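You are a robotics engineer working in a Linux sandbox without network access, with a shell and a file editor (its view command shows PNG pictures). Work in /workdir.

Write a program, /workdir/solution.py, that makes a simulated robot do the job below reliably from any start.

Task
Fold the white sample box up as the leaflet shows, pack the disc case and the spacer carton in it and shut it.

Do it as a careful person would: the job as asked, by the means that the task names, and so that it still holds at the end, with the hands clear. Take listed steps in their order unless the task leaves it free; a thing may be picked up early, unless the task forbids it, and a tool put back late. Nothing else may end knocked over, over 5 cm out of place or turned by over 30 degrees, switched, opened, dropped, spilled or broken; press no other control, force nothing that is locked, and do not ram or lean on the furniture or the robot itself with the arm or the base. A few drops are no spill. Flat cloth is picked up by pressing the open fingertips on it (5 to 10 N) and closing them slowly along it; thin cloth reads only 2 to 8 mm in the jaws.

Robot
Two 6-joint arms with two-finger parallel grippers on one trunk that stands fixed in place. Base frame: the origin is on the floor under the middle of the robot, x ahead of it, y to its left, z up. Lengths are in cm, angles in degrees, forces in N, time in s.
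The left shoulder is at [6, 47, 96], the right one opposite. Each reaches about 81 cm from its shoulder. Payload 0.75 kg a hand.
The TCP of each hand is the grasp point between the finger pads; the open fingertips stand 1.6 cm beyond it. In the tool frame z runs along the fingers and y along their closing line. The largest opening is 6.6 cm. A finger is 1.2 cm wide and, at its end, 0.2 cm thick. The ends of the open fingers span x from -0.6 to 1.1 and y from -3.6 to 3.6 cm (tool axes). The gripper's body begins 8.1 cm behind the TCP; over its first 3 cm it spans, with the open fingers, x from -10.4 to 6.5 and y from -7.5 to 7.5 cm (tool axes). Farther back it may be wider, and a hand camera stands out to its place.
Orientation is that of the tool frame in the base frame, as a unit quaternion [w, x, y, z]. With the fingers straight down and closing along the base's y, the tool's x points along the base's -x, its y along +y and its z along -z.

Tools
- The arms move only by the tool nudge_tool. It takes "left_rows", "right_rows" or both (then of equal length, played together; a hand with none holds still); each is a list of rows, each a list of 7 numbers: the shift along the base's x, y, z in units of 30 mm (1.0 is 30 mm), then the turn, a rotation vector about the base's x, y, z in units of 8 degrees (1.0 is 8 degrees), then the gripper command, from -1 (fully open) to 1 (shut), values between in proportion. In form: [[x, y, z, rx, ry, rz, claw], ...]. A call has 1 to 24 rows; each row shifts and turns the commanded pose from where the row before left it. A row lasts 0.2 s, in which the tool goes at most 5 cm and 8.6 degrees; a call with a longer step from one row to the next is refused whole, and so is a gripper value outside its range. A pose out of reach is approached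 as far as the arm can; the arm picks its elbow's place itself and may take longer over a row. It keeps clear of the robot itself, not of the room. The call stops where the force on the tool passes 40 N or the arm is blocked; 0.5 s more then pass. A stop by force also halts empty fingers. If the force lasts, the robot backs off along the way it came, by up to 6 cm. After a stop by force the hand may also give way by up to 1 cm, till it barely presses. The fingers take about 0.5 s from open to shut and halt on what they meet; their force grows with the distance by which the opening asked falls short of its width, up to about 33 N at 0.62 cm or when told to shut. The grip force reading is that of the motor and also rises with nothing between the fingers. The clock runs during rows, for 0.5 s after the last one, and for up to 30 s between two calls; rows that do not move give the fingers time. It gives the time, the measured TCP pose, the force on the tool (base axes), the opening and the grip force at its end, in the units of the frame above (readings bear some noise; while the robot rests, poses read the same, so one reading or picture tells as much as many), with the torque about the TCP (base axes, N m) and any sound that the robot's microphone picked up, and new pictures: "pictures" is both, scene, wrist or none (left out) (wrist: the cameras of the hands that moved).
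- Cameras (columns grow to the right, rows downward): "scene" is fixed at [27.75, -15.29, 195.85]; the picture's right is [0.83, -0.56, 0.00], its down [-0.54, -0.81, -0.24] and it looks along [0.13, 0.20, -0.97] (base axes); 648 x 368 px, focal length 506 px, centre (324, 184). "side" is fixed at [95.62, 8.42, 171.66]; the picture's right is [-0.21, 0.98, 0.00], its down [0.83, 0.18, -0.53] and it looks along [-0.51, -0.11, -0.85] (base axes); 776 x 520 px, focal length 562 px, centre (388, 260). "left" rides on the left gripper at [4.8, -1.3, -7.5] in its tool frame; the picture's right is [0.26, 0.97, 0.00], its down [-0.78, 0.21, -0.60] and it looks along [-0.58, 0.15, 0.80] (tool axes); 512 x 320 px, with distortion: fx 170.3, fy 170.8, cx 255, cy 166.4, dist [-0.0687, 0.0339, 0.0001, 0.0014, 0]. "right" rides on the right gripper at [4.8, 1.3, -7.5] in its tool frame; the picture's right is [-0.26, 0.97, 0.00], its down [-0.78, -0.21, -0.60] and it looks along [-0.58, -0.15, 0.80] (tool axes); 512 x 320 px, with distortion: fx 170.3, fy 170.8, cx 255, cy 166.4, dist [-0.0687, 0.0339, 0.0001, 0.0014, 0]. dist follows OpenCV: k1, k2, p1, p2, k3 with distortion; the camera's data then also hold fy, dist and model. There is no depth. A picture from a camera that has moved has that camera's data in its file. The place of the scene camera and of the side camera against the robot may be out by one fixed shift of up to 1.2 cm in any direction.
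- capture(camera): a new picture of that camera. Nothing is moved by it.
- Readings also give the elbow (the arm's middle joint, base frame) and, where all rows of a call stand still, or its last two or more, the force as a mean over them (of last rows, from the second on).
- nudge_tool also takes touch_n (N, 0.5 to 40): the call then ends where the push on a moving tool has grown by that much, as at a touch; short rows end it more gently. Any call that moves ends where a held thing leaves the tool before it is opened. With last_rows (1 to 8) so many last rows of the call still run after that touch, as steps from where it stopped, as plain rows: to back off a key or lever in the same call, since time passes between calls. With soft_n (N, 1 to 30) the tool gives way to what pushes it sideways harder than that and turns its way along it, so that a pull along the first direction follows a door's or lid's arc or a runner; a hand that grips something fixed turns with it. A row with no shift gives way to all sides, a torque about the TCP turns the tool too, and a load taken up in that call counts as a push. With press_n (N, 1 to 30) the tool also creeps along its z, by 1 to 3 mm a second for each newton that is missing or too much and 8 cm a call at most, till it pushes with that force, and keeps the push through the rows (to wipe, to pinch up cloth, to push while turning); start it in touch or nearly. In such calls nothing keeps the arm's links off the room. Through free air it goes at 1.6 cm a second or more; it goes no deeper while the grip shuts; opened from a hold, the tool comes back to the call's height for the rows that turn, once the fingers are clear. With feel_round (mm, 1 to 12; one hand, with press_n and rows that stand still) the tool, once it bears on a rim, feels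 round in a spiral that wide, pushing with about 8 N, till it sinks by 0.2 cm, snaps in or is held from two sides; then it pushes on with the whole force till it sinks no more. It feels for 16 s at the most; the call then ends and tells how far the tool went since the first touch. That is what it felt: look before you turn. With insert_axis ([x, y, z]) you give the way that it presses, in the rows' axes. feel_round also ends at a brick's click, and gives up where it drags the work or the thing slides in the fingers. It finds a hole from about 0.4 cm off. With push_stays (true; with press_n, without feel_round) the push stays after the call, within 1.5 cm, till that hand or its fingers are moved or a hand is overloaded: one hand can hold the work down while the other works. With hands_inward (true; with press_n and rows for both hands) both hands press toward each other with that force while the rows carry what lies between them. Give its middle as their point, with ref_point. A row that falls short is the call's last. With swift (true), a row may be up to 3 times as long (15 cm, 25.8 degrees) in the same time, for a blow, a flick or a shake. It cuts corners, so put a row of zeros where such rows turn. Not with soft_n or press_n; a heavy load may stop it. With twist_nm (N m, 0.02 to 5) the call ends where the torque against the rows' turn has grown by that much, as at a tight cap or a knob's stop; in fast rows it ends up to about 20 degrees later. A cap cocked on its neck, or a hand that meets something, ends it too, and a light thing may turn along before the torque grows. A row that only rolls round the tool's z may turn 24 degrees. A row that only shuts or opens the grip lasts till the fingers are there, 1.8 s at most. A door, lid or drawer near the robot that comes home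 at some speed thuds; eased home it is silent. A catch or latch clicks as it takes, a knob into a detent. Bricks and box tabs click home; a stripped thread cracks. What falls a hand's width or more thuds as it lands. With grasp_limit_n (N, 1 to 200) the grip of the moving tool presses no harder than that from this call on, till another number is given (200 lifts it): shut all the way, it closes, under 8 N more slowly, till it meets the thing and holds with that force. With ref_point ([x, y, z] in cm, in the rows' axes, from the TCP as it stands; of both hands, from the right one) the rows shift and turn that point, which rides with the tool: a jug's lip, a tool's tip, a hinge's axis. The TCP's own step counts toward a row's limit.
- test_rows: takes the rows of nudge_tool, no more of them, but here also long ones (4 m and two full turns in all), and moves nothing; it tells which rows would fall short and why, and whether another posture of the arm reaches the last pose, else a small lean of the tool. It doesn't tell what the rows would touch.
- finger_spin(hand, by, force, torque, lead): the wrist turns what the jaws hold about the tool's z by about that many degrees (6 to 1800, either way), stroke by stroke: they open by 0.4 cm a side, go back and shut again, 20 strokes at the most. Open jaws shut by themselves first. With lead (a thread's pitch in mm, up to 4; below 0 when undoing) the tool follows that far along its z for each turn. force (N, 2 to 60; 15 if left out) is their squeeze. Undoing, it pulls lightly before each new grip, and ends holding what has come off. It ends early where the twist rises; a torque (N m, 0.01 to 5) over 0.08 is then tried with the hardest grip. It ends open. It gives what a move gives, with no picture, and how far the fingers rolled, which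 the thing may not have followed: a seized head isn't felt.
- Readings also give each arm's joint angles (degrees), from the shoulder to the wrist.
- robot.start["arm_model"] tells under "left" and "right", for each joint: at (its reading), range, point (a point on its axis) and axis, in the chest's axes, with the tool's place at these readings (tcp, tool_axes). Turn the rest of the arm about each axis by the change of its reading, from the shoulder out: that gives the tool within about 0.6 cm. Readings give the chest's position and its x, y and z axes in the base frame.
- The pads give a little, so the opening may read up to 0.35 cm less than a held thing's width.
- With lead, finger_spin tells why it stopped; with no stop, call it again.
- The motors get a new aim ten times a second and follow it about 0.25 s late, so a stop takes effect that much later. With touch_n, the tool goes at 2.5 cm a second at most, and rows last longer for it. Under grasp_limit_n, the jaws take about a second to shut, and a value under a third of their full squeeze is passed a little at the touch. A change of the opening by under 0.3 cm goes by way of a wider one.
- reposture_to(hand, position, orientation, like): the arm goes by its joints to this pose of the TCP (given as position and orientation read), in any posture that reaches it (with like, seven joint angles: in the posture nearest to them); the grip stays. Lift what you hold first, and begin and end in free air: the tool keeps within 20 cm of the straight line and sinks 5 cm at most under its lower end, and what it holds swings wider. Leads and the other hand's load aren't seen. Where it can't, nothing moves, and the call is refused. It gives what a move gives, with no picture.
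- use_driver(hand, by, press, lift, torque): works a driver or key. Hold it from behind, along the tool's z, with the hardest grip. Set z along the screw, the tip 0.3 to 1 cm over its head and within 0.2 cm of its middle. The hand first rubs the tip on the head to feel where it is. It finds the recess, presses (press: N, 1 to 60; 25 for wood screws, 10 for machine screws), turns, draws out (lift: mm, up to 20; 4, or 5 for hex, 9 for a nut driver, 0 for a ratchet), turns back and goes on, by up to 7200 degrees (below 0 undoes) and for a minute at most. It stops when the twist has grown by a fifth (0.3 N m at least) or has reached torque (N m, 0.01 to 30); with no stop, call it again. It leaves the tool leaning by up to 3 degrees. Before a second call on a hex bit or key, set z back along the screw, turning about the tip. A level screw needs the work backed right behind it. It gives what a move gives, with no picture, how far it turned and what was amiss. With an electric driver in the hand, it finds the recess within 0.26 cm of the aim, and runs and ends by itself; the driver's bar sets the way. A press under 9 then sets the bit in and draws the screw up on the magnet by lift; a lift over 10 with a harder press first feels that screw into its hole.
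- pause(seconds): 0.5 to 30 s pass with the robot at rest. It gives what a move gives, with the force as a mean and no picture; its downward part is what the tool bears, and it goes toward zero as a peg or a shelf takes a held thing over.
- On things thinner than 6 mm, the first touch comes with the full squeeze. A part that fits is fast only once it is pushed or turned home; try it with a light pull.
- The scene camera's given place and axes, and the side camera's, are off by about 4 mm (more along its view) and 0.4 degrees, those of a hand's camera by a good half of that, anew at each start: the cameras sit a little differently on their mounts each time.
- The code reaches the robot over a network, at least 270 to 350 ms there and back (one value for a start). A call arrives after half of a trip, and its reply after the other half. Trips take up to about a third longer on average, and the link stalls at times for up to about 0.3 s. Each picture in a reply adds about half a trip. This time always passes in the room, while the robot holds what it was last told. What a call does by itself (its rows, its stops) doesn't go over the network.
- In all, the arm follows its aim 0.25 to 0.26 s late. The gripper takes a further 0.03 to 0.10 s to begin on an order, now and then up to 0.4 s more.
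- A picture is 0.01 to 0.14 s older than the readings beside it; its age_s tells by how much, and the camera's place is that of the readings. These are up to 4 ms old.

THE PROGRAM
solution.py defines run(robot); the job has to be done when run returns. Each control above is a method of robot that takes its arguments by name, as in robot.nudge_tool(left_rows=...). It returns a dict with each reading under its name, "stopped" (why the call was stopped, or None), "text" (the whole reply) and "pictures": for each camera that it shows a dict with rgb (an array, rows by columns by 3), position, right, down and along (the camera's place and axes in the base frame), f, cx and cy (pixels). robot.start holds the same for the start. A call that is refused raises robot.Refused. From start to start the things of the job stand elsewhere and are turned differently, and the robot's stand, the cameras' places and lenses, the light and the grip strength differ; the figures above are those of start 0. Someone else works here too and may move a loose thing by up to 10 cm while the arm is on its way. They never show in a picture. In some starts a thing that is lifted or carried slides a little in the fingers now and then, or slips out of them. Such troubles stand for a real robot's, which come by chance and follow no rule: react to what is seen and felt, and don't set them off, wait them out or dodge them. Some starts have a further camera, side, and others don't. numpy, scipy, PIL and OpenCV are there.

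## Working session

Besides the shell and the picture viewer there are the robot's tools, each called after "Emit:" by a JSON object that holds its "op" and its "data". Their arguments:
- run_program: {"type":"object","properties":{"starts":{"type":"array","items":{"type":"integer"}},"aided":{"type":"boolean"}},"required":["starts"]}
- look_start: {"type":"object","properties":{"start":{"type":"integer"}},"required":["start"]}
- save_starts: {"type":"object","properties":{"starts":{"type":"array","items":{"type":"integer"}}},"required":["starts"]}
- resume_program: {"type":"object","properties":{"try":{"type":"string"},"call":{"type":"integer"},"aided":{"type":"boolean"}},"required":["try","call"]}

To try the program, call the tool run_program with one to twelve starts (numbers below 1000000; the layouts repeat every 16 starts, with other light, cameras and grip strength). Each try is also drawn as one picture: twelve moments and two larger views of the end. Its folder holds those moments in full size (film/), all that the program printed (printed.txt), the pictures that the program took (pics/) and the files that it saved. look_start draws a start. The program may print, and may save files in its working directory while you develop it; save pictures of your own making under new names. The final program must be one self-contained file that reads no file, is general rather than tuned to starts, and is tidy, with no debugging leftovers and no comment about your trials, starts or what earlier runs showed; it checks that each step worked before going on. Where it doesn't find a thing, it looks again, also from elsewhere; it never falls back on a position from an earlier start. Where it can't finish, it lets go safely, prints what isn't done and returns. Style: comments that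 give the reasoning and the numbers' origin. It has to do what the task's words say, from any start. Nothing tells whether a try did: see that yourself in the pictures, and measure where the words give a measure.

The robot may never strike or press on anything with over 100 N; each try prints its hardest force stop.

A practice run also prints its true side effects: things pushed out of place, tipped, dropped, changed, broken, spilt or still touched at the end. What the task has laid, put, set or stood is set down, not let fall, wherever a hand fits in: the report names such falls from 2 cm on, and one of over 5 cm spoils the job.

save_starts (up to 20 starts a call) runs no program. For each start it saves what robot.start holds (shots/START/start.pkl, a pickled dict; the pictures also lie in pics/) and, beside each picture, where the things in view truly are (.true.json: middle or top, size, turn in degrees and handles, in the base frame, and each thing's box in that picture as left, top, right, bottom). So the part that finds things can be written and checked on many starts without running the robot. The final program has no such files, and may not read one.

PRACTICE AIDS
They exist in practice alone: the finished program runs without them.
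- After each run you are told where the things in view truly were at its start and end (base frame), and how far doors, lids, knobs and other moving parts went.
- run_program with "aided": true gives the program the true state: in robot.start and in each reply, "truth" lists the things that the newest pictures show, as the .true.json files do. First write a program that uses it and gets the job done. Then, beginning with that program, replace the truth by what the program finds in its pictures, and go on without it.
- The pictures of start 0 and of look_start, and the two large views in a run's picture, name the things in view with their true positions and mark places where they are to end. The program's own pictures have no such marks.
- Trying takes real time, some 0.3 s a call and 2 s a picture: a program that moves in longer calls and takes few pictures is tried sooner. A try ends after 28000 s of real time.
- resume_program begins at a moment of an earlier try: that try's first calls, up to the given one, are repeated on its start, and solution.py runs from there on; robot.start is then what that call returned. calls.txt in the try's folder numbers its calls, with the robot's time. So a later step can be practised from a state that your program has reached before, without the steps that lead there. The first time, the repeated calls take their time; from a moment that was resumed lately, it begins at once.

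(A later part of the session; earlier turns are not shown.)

```bash
cd /workdir && cat src/j_pack.py src/k_job.py dev/e_full.py dev/common.py dev/devlib.py
```

```text
# ---------------------------------------------------------------- packing

# Grips, as the hand's lean, its distance from the item's middle and its roll. Only the upright ones fit
# between the box's walls; the others reach up to 9 cm farther.
UPRIGHT = [(lean, 0, 0) for lean in (0, 10, -10, 18, -18, 25, -25, 30)]
EASY, PACKING = grasp_role(UPRIGHT[:-1], {}), grasp_role(UPRIGHT, {})
FETCHING = grasp_role([(lean, off, roll) for lean in (0, 14, -14, 26, -26, 38, -38, -46) for off in (0, 2, 3.8)
                       for roll in (0, -10, 10) if abs(lean) > 20 or not off], {})


class Packer(Folder):
    """The steps that fill the box and shut it."""

    def __init__(self, robot):
        super().__init__(robot)
        self.todo[-1:-1] = [item.name for item in self.items]
        self.stowed = set()
        self.carried = None

    def raise_back(self):
        hand, settings = self.brace("back")
        self.approach(hand, *lid_pinch(settings, 0, 5), 3.5)
        self.go(hand, lid_pinch(settings, 0), (None, None, 0), (), (), (), grasp_limit_n=14)
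        self.note("pinched", hand, 0)
        if not 0.05 < self.arms[hand].gap < 0.6:
            raise Stopped("the fingers missed the %s" % settings[0])
        for totals in np.split(np.linspace(0, LID_UP, 18), 3):
            self.go(hand, *(lid_pinch(settings, total) for total in totals), step=1)
            self.note("lid", hand, totals[-1])
        self.call("pause", seconds=3)
        self.go(hand, *(lid_pinch(settings, total) for total in np.linspace(LID_UP, 44, 7)), (None, None, 3), (), lid_pinch(settings, 44, 5), step=1.5)
        self.measure(hand, {"back": (34, 8), "lid": (2, 5)}, 0.3)
        self.let_go(HANDS[hand == "left"])

    def grasps(self, item, hand, role, ground=None, least=0.0):
        """For each grip with which this hand reaches the item, the cost and the settings."""
        (B, c), found = self.tracker.box(), {}
        walls = standing(self.tracker.angles()) @ B.T + c
        for index, cost, balls in zip(*self.options(hand, role, ground or item.ground(), least, [item.name])):
            if (cdist(balls[-1], walls).min(1, initial=99) > RADII).all():
                found.setdefault(role.settings[index][0], (cost, role.settings[index]))
        return found

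    def rim(self, item, ground):
        return border(item.size / 2, 2) @ ground[0].T + ground[1]

    def fits(self, item, ground):
        """Whether an item can lie there, on the table and with room for the fingers."""
        rim, placed = self.rim(item, ground), self.tracker.placed()
        blank = np.vstack([marks(placed)[0][::3], *(R @ vec(*PANELS[name][3].mean(0), 0) + t for name, (R, t) in placed.items())])
        return (self.table.distance(rim).max() < -1 and self.clearance(rim + EZ, 0, [item.name]) > 2
                and cdist(rim[:, :2], blank[:, :2]).min() > 2.8)

    def aside(self, item, ground):
        """How far an item would lie from the blank if that lay where both hands reach it best."""
        lid = np.sign(self.tracker.box()[0][1, 1])
        return Solid.block((28, 56, 50), vec(42, 7 * lid, TABLE)).distance(self.rim(item, ground)).min()

    def find_stowage(self, item):
        """Hand, settings there and here, and the place that is most out of the way."""
        options = {hand: self.grasps(item, hand, FETCHING) for hand in HANDS}
        hands, far = [hand for hand in HANDS if options[hand]], 8 if "front" in self.todo else 0
        grounds = [(rot(EZ, yaw), c) for c in self.on_table(2, -3) for yaw in range(0, 180, 15)
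                   if any(np.linalg.norm(c - self.arms[hand].shoulder) < 72 for hand in hands)]
        for ground in sorted(grounds, key=lambda g: 0.05 * np.linalg.norm(g[1] - item.c) - min(far, self.aside(item, g))):
            for hand in hands:
                if self.grasps(item, hand, EASY, ground, 1.0) and self.fits(item, ground):
                    there = self.grasps(item, hand, FETCHING, ground, 0.5)
                    grips = sorted(there.keys() & options[hand].keys(), key=lambda g: there[g][0] + options[hand][g][0])
                    if grips:
                        return hand, options[hand][grips[0]][1], there[grips[0]][1], ground
        return None

    def find_rake(self, item):
        """The hand and its way for the shortest pull after which the item can be gripped."""
        B, c = item.ground()
        for pull in (4, 7, 10, 13):
            for out in (EY, -EY, EX, -EX):
                end = B, c - pull * B @ out
                if self.fits(item, end) and any(self.grasps(item, hand, FETCHING, end, 1.0) for hand in HANDS):
                    plan = self.plan([rake_role(item.size, out)], (B, c), ignore=[item.name])
                    if plan:
                        return plan[0]
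        return None

    def clear(self, items):
        """Moves one of these items to where it is out of the way and easy to pick, or at least
        rakes it to where it can be gripped."""
        for item in items:
            stowage = self.find_stowage(item)
            if stowage:
                hand, here, there, ground = stowage
                self.pick(hand, item, here)
                self.place(hand, item, there, lambda: ground, 4)
                return self.stowed.add(item.name)
        for item in items:
            rake = self.find_rake(item)
            if rake:
                return self.rake(item, *rake)
        raise Failed("no hand reaches the %s" % items[0].name)

    def reach(self, hand, item, p, R, opening):
        """Takes a hand to a pose given in the item's frame, and corrects it by its own camera."""
        def pose():
            B, c = item.ground()
            return B @ p + c, B @ R

        if np.linalg.norm(self.arms[hand].pose()[0] - pose()[0]) > 3:
            self.park(HANDS[hand == "left"])
            self.travel(hand, *pose(), opening)
        self.settle(hand, *pose())
        self.locate(hand, item)

    def rake(self, item, hand, settings):
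        p, R, out = settings
        self.reach(hand, item, p + 3 * EZ, R, 0.0)
        B, c = item.ground()
        p, out = B @ p + c, B @ out
        self.settle(hand, p + EZ, B @ R)
        self.move(hand, (p,), (None, None, None, -8 * EZ), (p - 4.5 * out, None, None, -8 * EZ - 2 * out),
                  (None, None, None, 0 * EZ), (p - 4.2 * out + 4 * EZ,), step=0.5)
        self.park(hand)
        self.seek_item(item)

    def pick(self, hand, item, settings):
        arm = self.arms[hand]

        def pose(lift):
            (B, c), (p, R) = item.ground(), grasp_pose(settings, lift)
            return B @ p + c, B @ R

        for lift in (4, 2.3):
            self.reach(hand, item, *grasp_pose(settings, lift), OPEN)
        self.settle(hand, *pose(2.3))
        self.move(hand, pose(0), step=0.7)
        self.note("down", hand, 0)
        self.move(hand, (None, None, item.size[1] - 1), (), (), (), (), grasp_limit_n=25)
        self.note("gripped", hand, 0)
        if abs(arm.gap - item.size[1]) > 0.5:
            raise Stopped("the fingers missed the %s" % item.name)
        item.attach(arm)
        origin = item.ground()
        self.carried = hand, item, settings, lambda: origin, 4      # how to put it back
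        self.solids.pop(item.name, None)
        self.move(hand, pose(3), step=1)

    def place(self, hand, item, settings, ground, height):
        """Sets a held item down from that height. ground tells the axes and the point on which
        it is to lie; the item may have slid in the fingers, so it is looked at first."""
        arm = self.arms[hand]

        def pose(lift, off=0):
            (B, c), (p, R) = ground(), grasp_pose(settings, lift)
            return B @ p + c - off, B @ R

        self.travel(hand, *pose(height))
        for _ in range(2):
            self.settle(hand, *pose(height))
            view = self.look(hand)
        item.follow(arm)
        share = item.fit(view, np.r_[0.6, 0.6, 0.4, np.radians((5, 5, 5))])
        self.note("in hand %.2f" % share, hand, 0)
        off = (item.c - arm.pose()[0] + pose(0)[0] - ground()[1]) * [1, 1, 0]
        item.attach(arm)
        self.settle(hand, *pose(height, off))
        self.move(hand, pose(0.7, off), step=1)
        arm.held, self.carried = np.zeros((0, 3)), None
        self.move(hand, pose(0, off), (None, None, None, -5 * EZ), step=0.3)
        self.note("set", hand, 0)
        self.move(hand, (None, None, item.size[1] + 0.8, 0 * EZ), (), (), pose(3, off), pose(height + 0.5, off), step=1.2)
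        item.R, item.c = ground()[0], ground()[1] + item.size[2] / 2 * EZ
        self.locate(hand, item)

    def pack(self, item):
        for _ in range(10):
            options = {hand: self.grasps(item, hand, PACKING) for hand in HANDS}
            if any(options.values()):
                break
            self.clear([item] + [other for other in self.loose if other is not item and other.name not in self.stowed])
        else:
            raise Failed("no hand reaches the %s" % item.name)
        hand = min(HANDS, key=lambda h: min(options[h].values(), default=(np.inf,))[0])
        self.roles[item.name] = [grasp_role(options[hand], self.tracker.angles(), item.spot, 6.3, [hand])]
        (hand, settings), = self.choose(item.name)
        self.pick(hand, item, options[hand][settings[0]][1])
        self.place(hand, item, settings, lambda: (self.tracker.box()[0], self.world(item.spot)[0]), 6.3)
        if np.linalg.norm(item.ground()[1] - self.world(item.spot)[0]) > 1.5:
            raise Stopped("the %s lies amiss" % item.name)
        self.loose.remove(item)
        del self.solids[item.name]

    def shut(self):
        """One hand steadies the box while the other one swings the lid over until the tuck stands on
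        the front wall. The first hand then pushes the tuck off the wall, and the lid goes home."""
        hand, settings = self.brace("lid")
        helper = HANDS[hand == "left"]
        spot = self.arms[helper].target()
        B, c = self.tracker.box()
        x, R = ((spot[0] - c) @ B)[0], B.T @ spot[1]
        angles = self.tracker.angles()
        total = min(87, angles["back"] + angles["lid"])

        def tucking(y, z=6.5):
            return vec(x, y - 0.48 * abs(R[1, 0]), z), R, 0.0

        self.approach(hand, *lid_push(settings, total, 2.5 + 3 * (angles["lid"] > 25)))
        self.go(hand, *(lid_push(settings, t) for t in np.arange(total, 143, 3)), lid_push(settings, 143), step=1.2)
        self.note("over", hand, 143)
        self.go(helper, (None, None, None, 0 * EZ), tucking(-9, 7.2), tucking(-11.5, 7.2), step=1)
        self.go(hand, *(lid_push(settings, t) for t in (148, 153, 158, 162)), step=0.6)
        self.note("hover", hand, 162)
        self.go(helper, tucking(-9.8, 7.2), step=0.5)
        self.settle(helper, within=0.2)
        self.note("near", helper, 162)
        self.push(helper, [tucking(y, 7.2) for y in (-8.6, -8, -7.5, -7.5)], 5)
        self.go(hand, lid_push(settings, 165), step=0.3)
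        self.note("down", hand, 165)
        self.push(helper, [tucking(-7.7, 6.6)], 5)
        self.go(hand, lid_push(settings, 168.5), step=0.3)
        self.note("in", hand, 168.5)
        self.go(helper, (*tucking(-11.5, 6.8), 0 * EZ), step=1)
        self.note("left", hand, 168.5)
        self.go(hand, lid_push(settings, 180), (None, None, None, -10 * EZ), (), step=0.4)
        self.note("pressed", hand, 0)
        self.let_go(helper)
        self.let_go(hand)
        self.measure(hand, {"back": (90, 2), "lid": (90, 3)}, 0.6)
        if self.fit[0] < 0.6 or self.tracker.angles()["lid"] < 86:
            self.measure(hand, {"back": (55, 10), "lid": (53, 12)}, 1)      # as it springs back
            raise Stopped("the lid has not stayed shut")

# ---------------------------------------------------------------- the job

class Job(Packer):
    """Takes the steps in turn, and takes a step again if something stopped it."""

    def tidy(self):
        """Clears the items out of the place where the blank is folded."""
        for _ in range(5 * ("front" in self.todo)):
            items = [item for item in self.loose if item.name not in self.stowed and self.aside(item, item.ground()) < 2]
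            if items:
                self.clear(items)

    def next_step(self):
        """The box can be moved only by a flap that stands, so any flap in reach may come first."""
        steps = self.todo if self.handles() else [flap for flap in SIDES + LID_FLAPS if self.plan(self.roles[flap])]
        if not steps:
            raise Failed("no hand reaches a flap of the box")
        return steps[0]

    def glance(self):
        """Someone may have moved an item."""
        view = self.picture("scene")
        for item in self.loose:
            before = item.c
            if self.spot_item(view, item) and np.linalg.norm(item.c - before) > 3:
                self.stowed.discard(item.name)

    def perform(self, step):
        # The front wall locks only between upright sides. The tuck has to meet the front wall
        # from outside, so it stays short of square.
        goals = {**dict.fromkeys(SIDES, (94, 4)), "inner": (90, 4), **dict.fromkeys(LID_FLAPS, (92, 4)), "tuck": (80, 3)}
        if step in goals:
            self.crease(step, *goals[step])
        elif step in EARS:
            self.fold_ear(step)
        elif step in ("raise", "front", "back", "lid"):
            {"raise": self.raise_front, "front": self.lock_front, "back": self.raise_back, "lid": self.shut}[step]()
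        else:
            self.pack(next(item for item in self.items if item.name == step))

    def free_hands(self):
        """Puts back what a hand still carries, and lifts the hands off the work. Returns those."""
        if self.carried and self.arms[self.carried[0]].grips():
            with suppress(Stopped):
                self.place(*self.carried)
        self.carried = None
        low = [hand for hand, arm in self.arms.items() if arm.pose()[0][2] < TABLE + 22]
        for arm in self.arms.values():
            arm.held = np.zeros((0, 3))
        for hand in sorted(low, key=lambda h: self.arms[h].load[2], reverse=True):
            with suppress(Stopped):
                self.withdraw(hand)
        return low

    def recover(self, step):
        """After a stop, nothing is taken for granted that the step may have changed."""
        hinges = {"raise": ("front", "inner"), "front": ("front", "top", "inner"), "back": ("back",), "lid": ("back", "lid")}
        hinges = hinges.get(step, chain(step) if step in EARS else [step] * (step in HINGES))
        guesses = {hinge: (self.tracker.angles()[hinge], 12) for hinge in hinges}
        for hand in sorted(self.free_hands(), key=lambda h: np.linalg.norm(self.local(h)[0]))[:1]:
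            self.measure(hand, guesses, 1.0)
        self.park(*HANDS)
        self.look("scene")
        if self.fit[0] < 0.75:
            self.seek("box", self.spot_box_nearby)
        for item in self.loose:
            self.seek_item(item)

    def work(self):
        stops = 0
        while self.todo:
            step = None
            try:
                if stops:
                    self.recover(stopped_at)
                self.glance()
                self.tidy()
                step = self.next_step()
                self.perform(step)
                self.todo.remove(step)
                stops = 0
            except Stopped as stop:
                self.note("STOP " + str(stop), "left", stops)
                stops, stopped_at = stops + 1, step
                if stops > 5:
                    raise
        self.park(*HANDS)
_perform=Job.perform
def perform(g,step):
    save(g,step.replace(' ','_'),True); n=g.robot.n; print('==== #%d'%n,step); _perform(g,step); DONE.append('%s %d'%(''.join(w[0] for w in step.split()) if ' ' in step else step,g.robot.n-n))
Job.perform=perform
_reloc=Folder.relocate
def reloc(g,steps):
    _reloc(g,steps); DONE.append('[%.0f,%.0f,%.0f]'%(*g.tracker.x[:2],np.degrees(g.tracker.x[3])))
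Folder.relocate=reloc
_rec=Job.recover
def rec(g,step):
    DONE.append('STOP@%d'%g.robot.n); _rec(g,step)
Job.recover=rec
DONE=[]
LIMIT=1700
class Enough(Exception): pass
_call=Rig.call
def call(g,*a,**k):
    if g.robot.n>LIMIT: raise Enough('limit')
    return _call(g,*a,**k)
Rig.call=call
def run(robot):
    g=None
    try:
        g=setup(robot,Job); g.work()
    except (Failed,Enough) as e: print('FAILED #%d'%g.robot.n if g else 'FAILED',e)
    except Exception:
        import traceback; print(traceback.format_exc()[-190:])
        print(traceback.format_exc()); print(traceback.format_exc()[-190:])
    finally:
        builtins.print(' '.join(DONE)); flush(1)
def note(g,tag,h,v):
    a=g.arms[h]; B,c=g.tracker.box()
    if tag.startswith(('located','in hand','set','gripped')): print('   #%d'%g.robot.n,tag,'%.1f'%v,'gap %.2f'%a.gap,*[(it.name[:4],it.c-g.robot.T[it.name]['centre'],round((it.yaw()-g.robot.T[it.name]['yaw']+90)%180-90),g.robot.T[it.name]['tilt']) for it in g.items if it.name in g.robot.T and np.linalg.norm(it.c-a.pose()[0])<12]); return
    if 'box' not in g.robot.T: print('   #%d %s %.1f'%(g.robot.n,tag,v),'gap %.2f'%a.gap); return
    print('   #%d %s %.1f'%(g.robot.n,tag,v),'gap %.2f g%.0f'%(a.gap,g.reply[h+'_grip_force']),'F',(a.force@B).round(0),'miss',(a.pose()[0]-a.target()[0])@B,fmt(g.robot.angles()),'box',*g.robot.T['box']['centre'][:2],g.robot.T['box']['tilt'])
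Folder.note=note
USE_TRUTH=False
_measure=Folder.measure
def measure(g,hand,guesses,*a,**k):
    _measure(g,hand,guesses,*a,**k); A=g.tracker.angles(); T=g.robot.angles(); b=g.robot.T.get('box')
    print('#%d measured'%g.robot.n,*['%s guess %.0f seen %.1f+-%.1f true %.1f;'%(n,v[0],A[n],np.degrees(g.tracker.P[g.tracker.index(n),g.tracker.index(n)]**.5),T.get(n,-99)) for n,v in guesses.items()],'fit %.2f %d'%g.fit,b and 'box off %s %.1f'%(g.tracker.x[:2]-b['centre'][:2],np.degrees(g.tracker.x[3])-b['yaw']))
    if USE_TRUTH:
        for n in HINGES:
            if n in T and abs(T[n]-A[n])>3: g.tracker.expect(n,T[n],1.5)
    save(g,str(g.robot.n),True)
Folder.measure=measure
_choose=Folder.choose
def choose(g,*roles,**k):
    r=_choose(g,*roles,**k); print('#%d chose'%g.robot.n,*[(h,s if isinstance(s,tuple) and np.isscalar(s[1]) else (s[0],-s[1][:,2].round(2),s[1][:,1].round(2)) if isinstance(s,tuple) else (-s[:,2].round(2),s[:,1].round(2))) for h,s in r]); return r
Folder.choose=choose
def report(g):
    T=g.robot.T
    if 'box' not in T: return
    print('box',g.tracker.x[:2]-T['box']['centre'][:2],'%.2f'%g.tracker.x[2],'%.1f'%wrap(np.degrees(g.tracker.x[3])-T['box']['yaw']),'leaflet %.1f'%g.leaflet_score,*([g.leaflet[0][:2]-T['leaflet']['centre'][:2],'%.0f'%wrap(g.leaflet[1]-T['leaflet']['yaw'])] if 'leaflet' in T else []),
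      *[(it.c-T[it.name]['centre']) for it in g.items if it.name in T],list(g.solids)[2:],*[np.degrees(a.error) for a in g.arms.values()])
def setup(robot,cls):
    g=begin(robot,cls); g.quiet=0
    if not g.resumed: g.survey(); report(g); save(g,'cal')
    return g

import builtins
_lines=[]
def print(*a):
    _lines.append(' '.join(map(str,a)))
def flush(n=3):
    open('out.txt','w').write('\n'.join(_lines)+'\n'); builtins.print('\n'.join(l[:200] for l in _lines[-n:]))
_travel=Planner.travel
def travel(g,h,*a,**k):
    t=time.process_time(); _travel(g,h,*a,**k)
    if g.lack>0: print('   #%d travel lack %.1f'%(g.robot.n,g.lack),h,'%.1fs'%(time.process_time()-t))
Planner.travel=travel

# ================================================================ development only
import pickle, base64, zlib, time
np.set_printoptions(precision=2,suppress=True,linewidth=220)
TN={'front wall':'front','wall top':'top','inner wall':'inner','back wall':'back','lid flap':'tuck','left lid wing':'left wing','right lid wing':'right wing'}
def short(n):
    n=n.replace('white sample box','box').replace('box ',''); return TN.get(n,n)
class Spy:
    """Wraps the robot: keeps truth, counts calls, logs."""
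    def __init__(s,robot):
        s.robot=robot; s.start=robot.start; s.Refused=robot.Refused; s.T={}; s.n=0; s.L=[]; s.rig=None; s.note(robot.start)
    def note(s,r):
        for t in r.get('truth') or []: s.T[short(t['name'])]=t
    def __getattr__(s,name):
        f=getattr(s.robot,name)
        def g(**kw):
            r=f(**kw); s.n+=1; s.note(r)
            if name!='capture':
                extra=[x for x in r['text'].split('\n') if not x.startswith(('left_','right_','chest','t:','stops so far','right joints','left joints'))]
                if extra: print('   #%d'%s.n,' | '.join(extra)[:260])
                if s.rig: s.L.append(dict(n=s.n,name=name,r={k:v for k,v in r.items() if k not in('pictures','text','truth')},hands=[h for h in HANDS if h+'_rows' in kw or kw.get('hand')==h],
                    arms={h:dict(aim=a.aim,goal=a.goal,heading=a.heading,load=a.load,error=a.error) for h,a in s.rig.arms.items()}))
            return r
        return g
    def dump(s): pickle.dump((s.start.get('arm_model'),s.L),open('log.pkl','wb'))
    def angles(s): return {k:t['now'] for k,t in s.T.items() if 'now' in t}
def fmt(d,lim=0.7): return ' '.join('%s=%.0f'%(''.join(w[0] for w in k.split()).upper() if ' ' in k else k,v) for k,v in d.items() if abs(v)>lim)
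def W(g,*p):
    B,c=g.tracker.box(); return c+B@vec(*p)
def inbox(g,p):
    B,c=g.tracker.box(); return (p-c)@B
def rep(g,h,tag=''):
    a=g.arms[h]; B,c=g.tracker.box(); p,R=a.pose(); T=g.robot.T.get('box')
    print('#%d'%g.robot.n,tag,h[0],'tip',inbox(g,p),'miss',(p-a.target()[0])@B,'F',(a.force@B).round(1),'gap',a.gap,g.reply[h+'_grip_force'],fmt(g.robot.angles()),T and (T['centre'][:2],T['yaw'],T['tilt']))
def truth_angles(g,sd=1.):
    for k,v in g.robot.angles().items():
        if k in HINGES: g.tracker.expect(k,v,sd if abs(v)>.5 else .2)
def truth_box(g):
    T=g.robot.T['box']; g.tracker.x[:4]=[*T['centre'][:2],74,np.radians(T['yaw'])]
def draw(g,view,name):
    im=view.rgb[...,::-1].astype('u1'); im=cv2.resize(im,None,fx=2,fy=2,interpolation=cv2.INTER_CUBIC); uv,found,_=g.tracker.last
    for u,f in zip(uv,found): cv2.circle(im,(int(u[0]*2+1),int(u[1]*2+1)),1,(0,200,0) if f else (0,0,255),-1)
    cv2.imwrite(name+'.jpg',im)
def begin(robot,cls=None):
    spy=Spy(robot); cls=cls or Rig
    if 'STATE' in globals() and robot.start['t']>0:
        d,spy.n,T=dec(pickle.loads(zlib.decompress(base64.b64decode(STATE))),{}); g=cls.__new__(cls); g.__dict__.update(d); g.robot=spy; spy.T={**T,**spy.T}; g.resumed=True; g.carried=None; g.__dict__.setdefault('set',{}); g.__dict__.setdefault('clicks',0); g.roles=make_roles(); [(a.__dict__.setdefault('sure',True),a.__dict__.setdefault('held',np.zeros((0,3)))) for a in g.arms.values()]
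    else: g=cls(spy); g.resumed=False
    spy.rig=g; return g
def save(g,name,quiet=False):
    r=g.robot; d={k:v for k,v in g.__dict__.items() if k not in('robot','roles','carried')}; d['reply']={k:v for k,v in d['reply'].items() if k not in('pictures','truth')}
    open('state_%s.pkl'%name,'wb').write(dumps((d,r.n,r.T))); quiet or print('STATE',name,'call',r.n)
def enc(o,memo):
    if type(o).__name__ in('Arm','Tracker','Item','Solid') :
        if id(o) not in memo: memo[id(o)]=m={'__cls__':type(o).__name__}; m.update({k:enc(v,memo) for k,v in o.__dict__.items()})
        return memo[id(o)]
    if isinstance(o,dict): return {k:enc(v,memo) for k,v in o.items()}
    if isinstance(o,(list,tuple)): return type(o)(enc(v,memo) for v in o)
    return o
def dec(o,memo):
    if isinstance(o,dict) and '__cls__' in o:
        if id(o) not in memo:
            c=globals()[o['__cls__']]; memo[id(o)]=m=c.__new__(c); m.__dict__.update({k:dec(v,memo) for k,v in o.items() if k!='__cls__'})
        return memo[id(o)]
    if isinstance(o,dict): return {k:dec(v,memo) for k,v in o.items()}
    if isinstance(o,(list,tuple)): return type(o)(dec(v,memo) for v in o)
    return o
def dumps(o): return pickle.dumps(enc(o,{}))
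_look=Rig.look
def look(g,camera,*a,**k):
    arm=g.arms.get(camera); p0=arm and inbox(g,arm.pose()[0]); T=g.tracker
    v=_look(g,camera,*a,**k); draw(g,v,'v%03d%s'%(g.robot.n,camera[0]))
    if g.__dict__.get('quiet'): pass
    elif arm: print('   look#%d'%g.robot.n,camera[0],'%.2f %d'%g.fit,'moved',inbox(g,arm.pose()[0])-p0)
    else: print('   look#%d'%g.robot.n,camera,'%.2f %d'%g.fit,T.x[:3],np.degrees(T.x[3]).round(1))
    return v
Rig.look=look
```

```bash
cd /workdir && cat src/d_vision.py
```

```text
# ---------------------------------------------------------------- seeing

class View:
    """One picture with its camera's data; R and p are the camera's axes and place."""

    def __init__(self, name, picture):
        self.name = name
        self.rgb = np.asarray(picture["rgb"], np.float32)
        self.given = np.array([picture[k] for k in ("right", "down", "along")], float).T, vec(*picture["position"])
        self.R, self.p = self.given
        self.focal = vec(picture["f"], picture.get("fy", picture["f"]))
        self.centre = vec(picture["cx"], picture["cy"])
        self.dist = picture.get("dist", np.zeros(5))
        # Blue sets white board off best against brown wood. The robot is nearly black.
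        blue = cv2.GaussianBlur(self.rgb[..., 2], (0, 0), 0.7)
        self.white = np.percentile(blue, 95)
        self.blue = blue
        smooth = cv2.GaussianBlur(self.rgb, (0, 0), 1)
        dark = smooth.max(2) + 1.5 * (smooth[..., 0] - smooth[..., 2]).clip(0) < 0.36 * self.white
        self.dark = cv2.dilate(dark.astype(np.uint8), np.ones((5, 5)))
        if name not in HANDS:       # the platform's top may shine
            corners = self.pixels(np.mgrid[0:20:2j, -55:55:2j, 85:91:2j].reshape(3, -1).T)
            cv2.fillConvexPoly(self.dark, cv2.convexHull(corners.astype(np.int32)), 1)

    def pixels(self, points):
        local = (points - self.p) @ self.R
        x, y = (np.clip(local[..., i] / np.maximum(local[..., 2], 0.1), -3, 3) for i in (0, 1))
        k1, k2, p1, p2, k3 = self.dist
        r2 = x * x + y * y
        s = 1 + r2 * (k1 + r2 * (k2 + r2 * k3))
        bent = x * s + 2 * p1 * x * y + p2 * (r2 + 2 * x * x), y * s + p1 * (r2 + 2 * y * y) + 2 * p2 * x * y
        return np.stack(bent, -1) * self.focal + self.centre

    def shows(self, uv, margin=3):
        return (uv > margin).all(-1) & (uv < vec(*self.rgb.shape[1::-1]) - 1 - margin).all(-1)

    def sample(self, image, uv, order=1):
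        return map_coordinates(image, [uv[..., 1], uv[..., 0]], order=order, mode="nearest")


def make_finger_outline():
    """Points on the open fingers' outline near their tips, as the hand's camera sees it: place
    (from the point between the tips), direction of the edge, and a point inside that finger."""
    rows = []
    for s in (1, -1):
        for start, way in (((0.48, 3.54, 0), (0.44, 0.78, -2)), ((0.48, 3.3, 0), (-0.8, 0, 0)),
                           ((-0.48, 3.3, 0), (-0.87, 0.22, -2.5))):
            start, way = vec(*start) * [1, s, 1], vec(*way) * [1, s, 1]
            rows += [(start + k * way, unit(way), vec(0, 3.7 * s, -1)) for k in np.linspace(0.2, 1, 7)]
    return np.array(rows).transpose(1, 0, 2)


FINGER_OUTLINE = make_finger_outline()


class Tracker:
    """A Kalman filter over the box, its hinges, the arms' joint errors and the cameras' mounts.

    It is fed with the distances between the edges of the modelled box and those in a picture.
    """

    STEP = 0.5      # px between the samples across an edge

    def __init__(self, arms):
        self.arms = arms
        degree = np.radians(1)
        self.play = vec(0.15, 0.15, 0.2, 0.5, 0.5, 0.6) * degree
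        spreads = {"box": vec(1, 1, 0.3, 3 * degree), "hinges": np.full(len(HINGES), 0.2 * degree)}
        for hand in HANDS:
            spreads[hand + " zero"] = vec(1.5, 1, 1.5, 3.5, 3, 3) * degree
            spreads[hand + " play"] = self.play
            spreads[hand] = np.r_[[0.25] * 3, [0.2 * degree] * 3]
        for camera in ("scene", "side"):
            spreads[camera] = np.r_[[0.7] * 3, [0.3 * degree] * 3]
        ends = np.cumsum([len(s) for s in spreads.values()])
        self.at = {name: slice(end - len(s), end) for (name, s), end in zip(spreads.items(), ends)}
        self.P = np.diag(np.concatenate(list(spreads.values())) ** 2)
        self.x = np.zeros(len(self.P))
        self.x[2] = TABLE
        self.seen_at = {hand: arms[hand].q.copy() for hand in HANDS}
        self.rng = np.random.default_rng(0)

    # -- what is believed

    def box(self):
        """Axes and origin of the box frame."""
        return turn(EZ * self.x[3]), self.x[:3].copy()

    def angles(self):
        return dict(zip(HINGES, np.degrees(self.x[self.at["hinges"]])))

    def index(self, hinge):
        return self.at["hinges"].start + HINGES.index(hinge)

    def placed(self, angles=None):
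        """For each panel, the rotation and shift from flat coordinates to the base frame."""
        B, c = self.box()
        return {name: (B @ R, B @ t + c) for name, (R, t) in fold({**self.angles(), **(angles or {})}).items()}

    def expect(self, hinge, angle, spread):
        i = self.index(hinge)
        self.P[i, :] = self.P[:, i] = 0
        self.x[i], self.P[i, i] = np.radians(angle), np.radians(spread) ** 2

    def put(self, B, c):
        self.x[:2], self.x[3] = c[:2], np.arctan2(B[1, 0], B[0, 0])

    def disturb(self, shift, spin):
        """The box may have slid by about this much."""
        self.P[[0, 1, 3], [0, 1, 3]] += vec(shift, shift, np.radians(spin)) ** 2

    def age(self, hand, least=0.0):
        """The play in the joints is taken up anew as an arm moves or is loaded."""
        q, part = self.arms[hand].q, self.at[hand + " play"]
        keep = np.exp(-np.degrees(np.linalg.norm(q - self.seen_at[hand])) / 60 - least)
        self.seen_at[hand] = q.copy()
        self.x[part] *= keep
        self.P[part, :] *= keep
        self.P[:, part] *= keep
        self.P[part, part] += np.diag(self.play ** 2 * (1 - keep ** 2))
        self.publish()

    def publish(self):
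        for hand in HANDS:
            self.arms[hand].error = self.x[self.at[hand + " zero"]] + self.x[self.at[hand + " play"]]

    # -- measuring

    def aim(self, view):
        """Puts the view's camera where it is believed to be.

        Returns the twists (turn, shift at the origin) by which each state moves the camera.
        """
        twists = np.zeros((len(self.x), 6))
        R, p = view.given
        if view.name in HANDS:
            arm = self.arms[view.name]
            p0, R0 = arm.links(arm.q)[:2]
            p1, R1, axes, points = arm.links(arm.q + arm.error)
            R, p = R1 @ R0.T @ R, p1 + R1 @ R0.T @ (p - p0)
            for part in (" zero", " play"):
                twists[self.at[view.name + part]] = np.hstack([axes, cross(points, axes)])
        mount = self.x[self.at[view.name]]
        view.R, view.p = R @ turn(mount[3:]), p + R @ mount[:3]
        twists[self.at[view.name]] = np.block([[np.zeros((3, 3)), R.T], [R.T, cross(view.p, R.T)]])
        return twists

    def outline(self, view, placed):
        """The visible marks: place, pixel, normal in the picture, panel, px per cm across them,
        and their kind (0: white against brown, 1: against another panel, 2: a dark line)."""
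        X, R = marks(placed)
        out, up = np.einsum("nij,nj->ni", R, MARK_NORMAL), R[:, :, 2]
        # The cut faces are brown, so the white ends at the rim of the face turned to the camera.
        facing = ((view.p - X) * up).sum(1)
        rim = up * (CARD / 2 * np.sign(facing))[:, None]
        X = X + rim
        uv = view.pixels(X)
        tangent = view.pixels(X + 0.05 * cross(up, out)) - uv
        normal = tangent[:, ::-1] * [1, -1] / (np.linalg.norm(tangent, axis=1)[:, None] + 1e-9)
        scale = ((view.pixels(X + 0.05 * out) - uv) * normal).sum(1) / 0.05
        normal, scale = normal * np.sign(scale)[:, None], np.abs(scale)
        line, distance = MARK_CREASE >= 0, np.linalg.norm(X - view.p, axis=1)
        flat = np.r_[True, np.abs(self.x[self.at["hinges"]]) < 0.1][MARK_CREASE]
        keep = np.flatnonzero(view.shows(uv) & ((X - view.p) @ view.R[:, 2] > 2) & (scale > 0.7)
                              & (np.abs(facing) > 0.1 * distance) & (~line | flat & (facing > 0) & (scale > 3.5)))
        margin = out[keep] * np.minimum(2.5 / scale[keep], 1.5)[:, None]
        within, beside = ((first_hit(placed, view.p, X[keep] + s * margin)[1] - 1) * distance[keep] for s in (-0.6, 1))
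        free = (within > -0.3) & (beside > np.where(line[keep], -0.3, 0.6))
        cut = ((view.pixels(X - 2 * rim) - uv) * normal).sum(1)[keep]       # px of cut face in sight
        keep, kind = keep[free], np.where(line[keep], 2, np.isfinite(beside) & (cut < 0.9))[free]
        return X[keep], uv[keep], normal[keep], MARK_PANEL[keep], scale[keep], kind

    def gradients(self, view, twists, placed, X, uv, normal, panel):
        """How far each state moves each point across its edge, in px."""
        g = np.stack([((view.pixels(X + 0.01 * e) - uv) * normal).sum(1) / 0.01 for e in np.eye(3)], 1)
        lever = np.hstack([cross(X, g), g])
        J = -lever @ twists.T
        J[:, :3] += g
        J[:, 3] += lever @ np.r_[EZ, cross(self.x[:3], EZ)]
        for name in HINGES:
            _, hinge, out, _ = PANELS[name]
            R, t = placed[name]
            axis = R @ cross(out, EZ)
            moved = np.isin(panel, [i for i, other in enumerate(NAMES) if name in chain(other)])
            J[:, self.index(name)] = moved * (lever @ np.r_[axis, cross(R @ hinge + t, axis)])
        return J

    def profiles(self, view, uv, normal, scale, kind, radius):
        """How clearly (1: well) each mark shows at each offset across it, out to radius px."""
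        offsets = np.arange(-radius - 6, radius + 6.1, self.STEP)
        grid = uv[:, None] + normal[:, None] * offsets[:, None]
        along = normal[:, None, ::-1] * [1, -1]
        shade = sum(view.sample(view.blue, grid + k * along) for k in (-1.5, 0, 1.5)) / 3
        level = cv2.dilate(shade, np.ones((1, 13))) + 0.1 * view.white
        slope = -np.gradient(shade, self.STEP, axis=1) / level
        # Against wood the board is brighter by half or more; against board only shading differs.
        strength = np.where(kind[:, None] == 0, np.maximum(slope, 0) / 0.09, np.abs(slope) / 0.04)
        for i in np.flatnonzero(kind == 2):     # a crease is 0.5 cm wide and about a tenth darker
            width = np.clip(0.17 * scale[i], 1, 3) / self.STEP
            strength[i] = np.maximum(gaussian_filter1d(shade[i], width, order=2), 0) * width ** 2 / level[i] / 0.02
        dark = (view.sample(view.dark, grid, 0) > 0) & (kind[:, None] < 2)
        strength[dark | ~view.shows(grid, 1)] = 0
        return offsets[12:-12], strength[:, 12:-12]

    def search(self, J, offsets, strength, root, prior):
        """The shift of the state, within its uncertainty, that lays most points on edges."""
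        U, size, Vt = np.linalg.svd(J @ root, full_matrices=False)
        n = max(1, min(8, int((size > 0.5 * len(J) ** 0.5).sum())))
        moves, best = U[:, :n] * size[:n], np.zeros(n)
        rows = np.arange(len(J))
        for scale in (1.3, 0.6, 0.3, 0.15):
            blur = max(1.0, 0.22 * scale * size[0] / len(J) ** 0.5) / self.STEP
            field = cv2.dilate(np.minimum(strength, 1), np.ones((1, int(blur) | 1)))
            field = cv2.GaussianBlur(field, (2 * int(2 * blur) + 1, 1), blur)
            tries = best + scale * self.rng.standard_normal((1200, n))
            tries[0] = best
            at = np.rint((tries @ moves.T - offsets[0]) / self.STEP).astype(int).clip(0, len(offsets) - 1)
            score = field[rows, at].sum(1) - 0.3 * ((tries + Vt[:n] @ prior) ** 2).sum(1)
            best = tries[score.argmax()]
        return Vt[:n].T @ best

    def find_fingers(self, view):
        """Tells where a hand's camera sits, from the outline of the open fingers in its picture."""
        arm, part = self.arms[view.name], self.at[view.name]
        if np.trace(self.P[part, part][:3, :3]) < 0.07 ** 2:
            return
        self.aim(view)
        p, R = arm.pose()
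        X, along, core = (a @ R.T for a in FINGER_OUTLINE)
        X, shift = X + p, np.zeros(3)
        image = cv2.GaussianBlur(view.rgb.max(2), (0, 0), 0.6)
        for radius in (10, 7, 4, 2.5, 2):
            uv = view.pixels(X - view.R @ shift)
            normal = (view.pixels(X - view.R @ shift + 0.05 * along) - uv)[:, ::-1] * [1, -1]
            normal *= (np.sign(((uv - view.pixels(core + p - view.R @ shift)) * normal).sum(1))
                       / np.linalg.norm(normal, axis=1))[:, None]
            offsets = np.arange(-radius, radius + 0.1, 0.25)
            slope = np.gradient(view.sample(image, uv[:, None] + normal[:, None] * offsets[:, None], 3), axis=1)
            miss, found = offsets[slope.argmax(1)], slope.max(1) > 0.02 * view.white
            J = np.stack([((view.pixels(X - view.R @ (shift + 0.01 * e)) - uv) * normal).sum(1) / 0.01 for e in np.eye(3)], 1)
            step = np.zeros(3)
            for _ in range(4):
                weight = found / (1 + ((miss - J @ step) / (radius / 5)) ** 2)
                H = J.T @ (J * weight[:, None]) + 4 * np.eye(3)
                step = np.linalg.solve(H, J.T @ (weight * miss))
            shift += step
        if (found & (np.abs(miss - J @ step) < 0.7)).mean() > 0.8:
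            rows = np.eye(len(self.x))[part][:3]
            gain = self.P @ rows.T @ np.linalg.inv(rows @ self.P @ rows.T + np.linalg.inv(H) + 0.02 ** 2 * np.eye(3))
            self.x += gain @ shift
            self.P -= gain @ rows @ self.P
            self.publish()

    def update(self, view):
        """Fits the model to a picture. Returns the share of the expected edge points that were
        found, and their number; a fit that finds too few changes nothing."""
        if view.name in HANDS:
            self.age(view.name, 0.15)
        start = self.x.copy()
        values, vectors = np.linalg.eigh(self.P)
        root = vectors * np.sqrt(np.maximum(values, 0))
        z = np.zeros(len(start))        # the change of the state, in standard deviations
        for radius in (None, None, 6, 4, 3, 2.5):
            twists, placed = self.aim(view), self.placed()
            X, uv, normal, panel, scale, kind = self.outline(view, placed)
            if len(X) < 15:
                found = np.zeros(0, bool)
                break
            J = self.gradients(view, twists, placed, X, uv, normal, panel)
            A = J @ root
            if radius is None:
                spread = np.linalg.norm(A, axis=1).mean()
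                if spread > 1.2:
                    offsets, strength = self.profiles(view, uv, normal, scale, kind, int(min(70, 4 * spread + 4)))
                    z = z + self.search(J, offsets, strength, root, z)
            else:
                offsets, strength = self.profiles(view, uv, normal, scale, kind, radius)
                rows = np.arange(len(X))
                peak = (strength * np.exp(-0.5 * (offsets / radius) ** 2)).argmax(1).clip(1, len(offsets) - 2)
                for _ in range(2):
                    peak = (peak - 1 + strength[rows[:, None], peak[:, None] + [-1, 0, 1]].argmax(1)).clip(1, len(offsets) - 2)
                a, b, c = (strength[rows, peak + k] for k in (-1, 0, 1))
                found = (b > 0.35) & (b >= a) & (b >= c) & (a > 0) & (c > 0)
                miss = offsets[peak] + self.STEP * 0.5 * (a - c) / np.minimum(a - 2 * b + c, -1e-9) * found
                step = np.zeros(len(z))
                for _ in range(5):
                    # Neighbouring points share their errors, so each counts as 1 px uncertain.
                    weight = found * np.minimum(b, 1) * np.where(kind == 0, 1, 0.4) / (1 + ((miss - A @ step) / (radius / 4)) ** 2)
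                    H = A.T @ (A * weight[:, None]) + np.eye(len(z))
                    step = np.linalg.solve(H, A.T @ (weight * miss) - z)
                z = z + step
                found &= np.abs(miss - A @ step) < 1.2
            self.x = start + root @ z
            self.publish()
        clear = view.sample(view.dark, uv, 0) == 0
        share = found.sum() / max(1, clear.sum())
        self.last = uv, found, z
        if found.sum() < 20 or share < 0.45:
            self.x = start
            self.publish()
            self.aim(view)
            return 0.0, int(found.sum())
        self.P = root @ np.linalg.solve(H, root.T)
        self.aim(view)
        return share, int(found.sum())


    def support(self, view, hinge, angle):
        """How well the edges that a hinge carries show where they would be at this angle."""
        _, uv, normal, panel, scale, kind = self.outline(view, self.placed({hinge: angle}))
        part = np.isin(panel, [i for i, name in enumerate(NAMES) if hinge in chain(name)]) & (view.sample(view.dark, uv, 0) == 0)
        if not part.any():
            return 0.0
        offsets, strength = self.profiles(view, uv[part], normal[part], scale[part], kind[part], 3)
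        return ((np.minimum(strength, 1) * np.exp(-0.5 * (offsets / 2.5) ** 2)).max(1) - 0.4).sum()

    def scan(self, view, hinge, guess, spread):
        """A fit only finds edges near where they are expected. This tries a hinge's other angles."""
        now = self.angles()[hinge]
        angles = np.r_[now, np.arange(max(guess - 5 * spread, -20), min(guess + 5 * spread, 125), 1.5)]
        scores = np.array([self.support(view, hinge, a) for a in angles]) - 0.5 * ((angles - guess) / spread) ** 2
        self.scanned = angles, scores
        if scores.max() > scores[0] + 3 and abs(angles[scores.argmax()] - now) > 3:
            self.expect(hinge, angles[scores.argmax()], 2)
            self.update(view)
```

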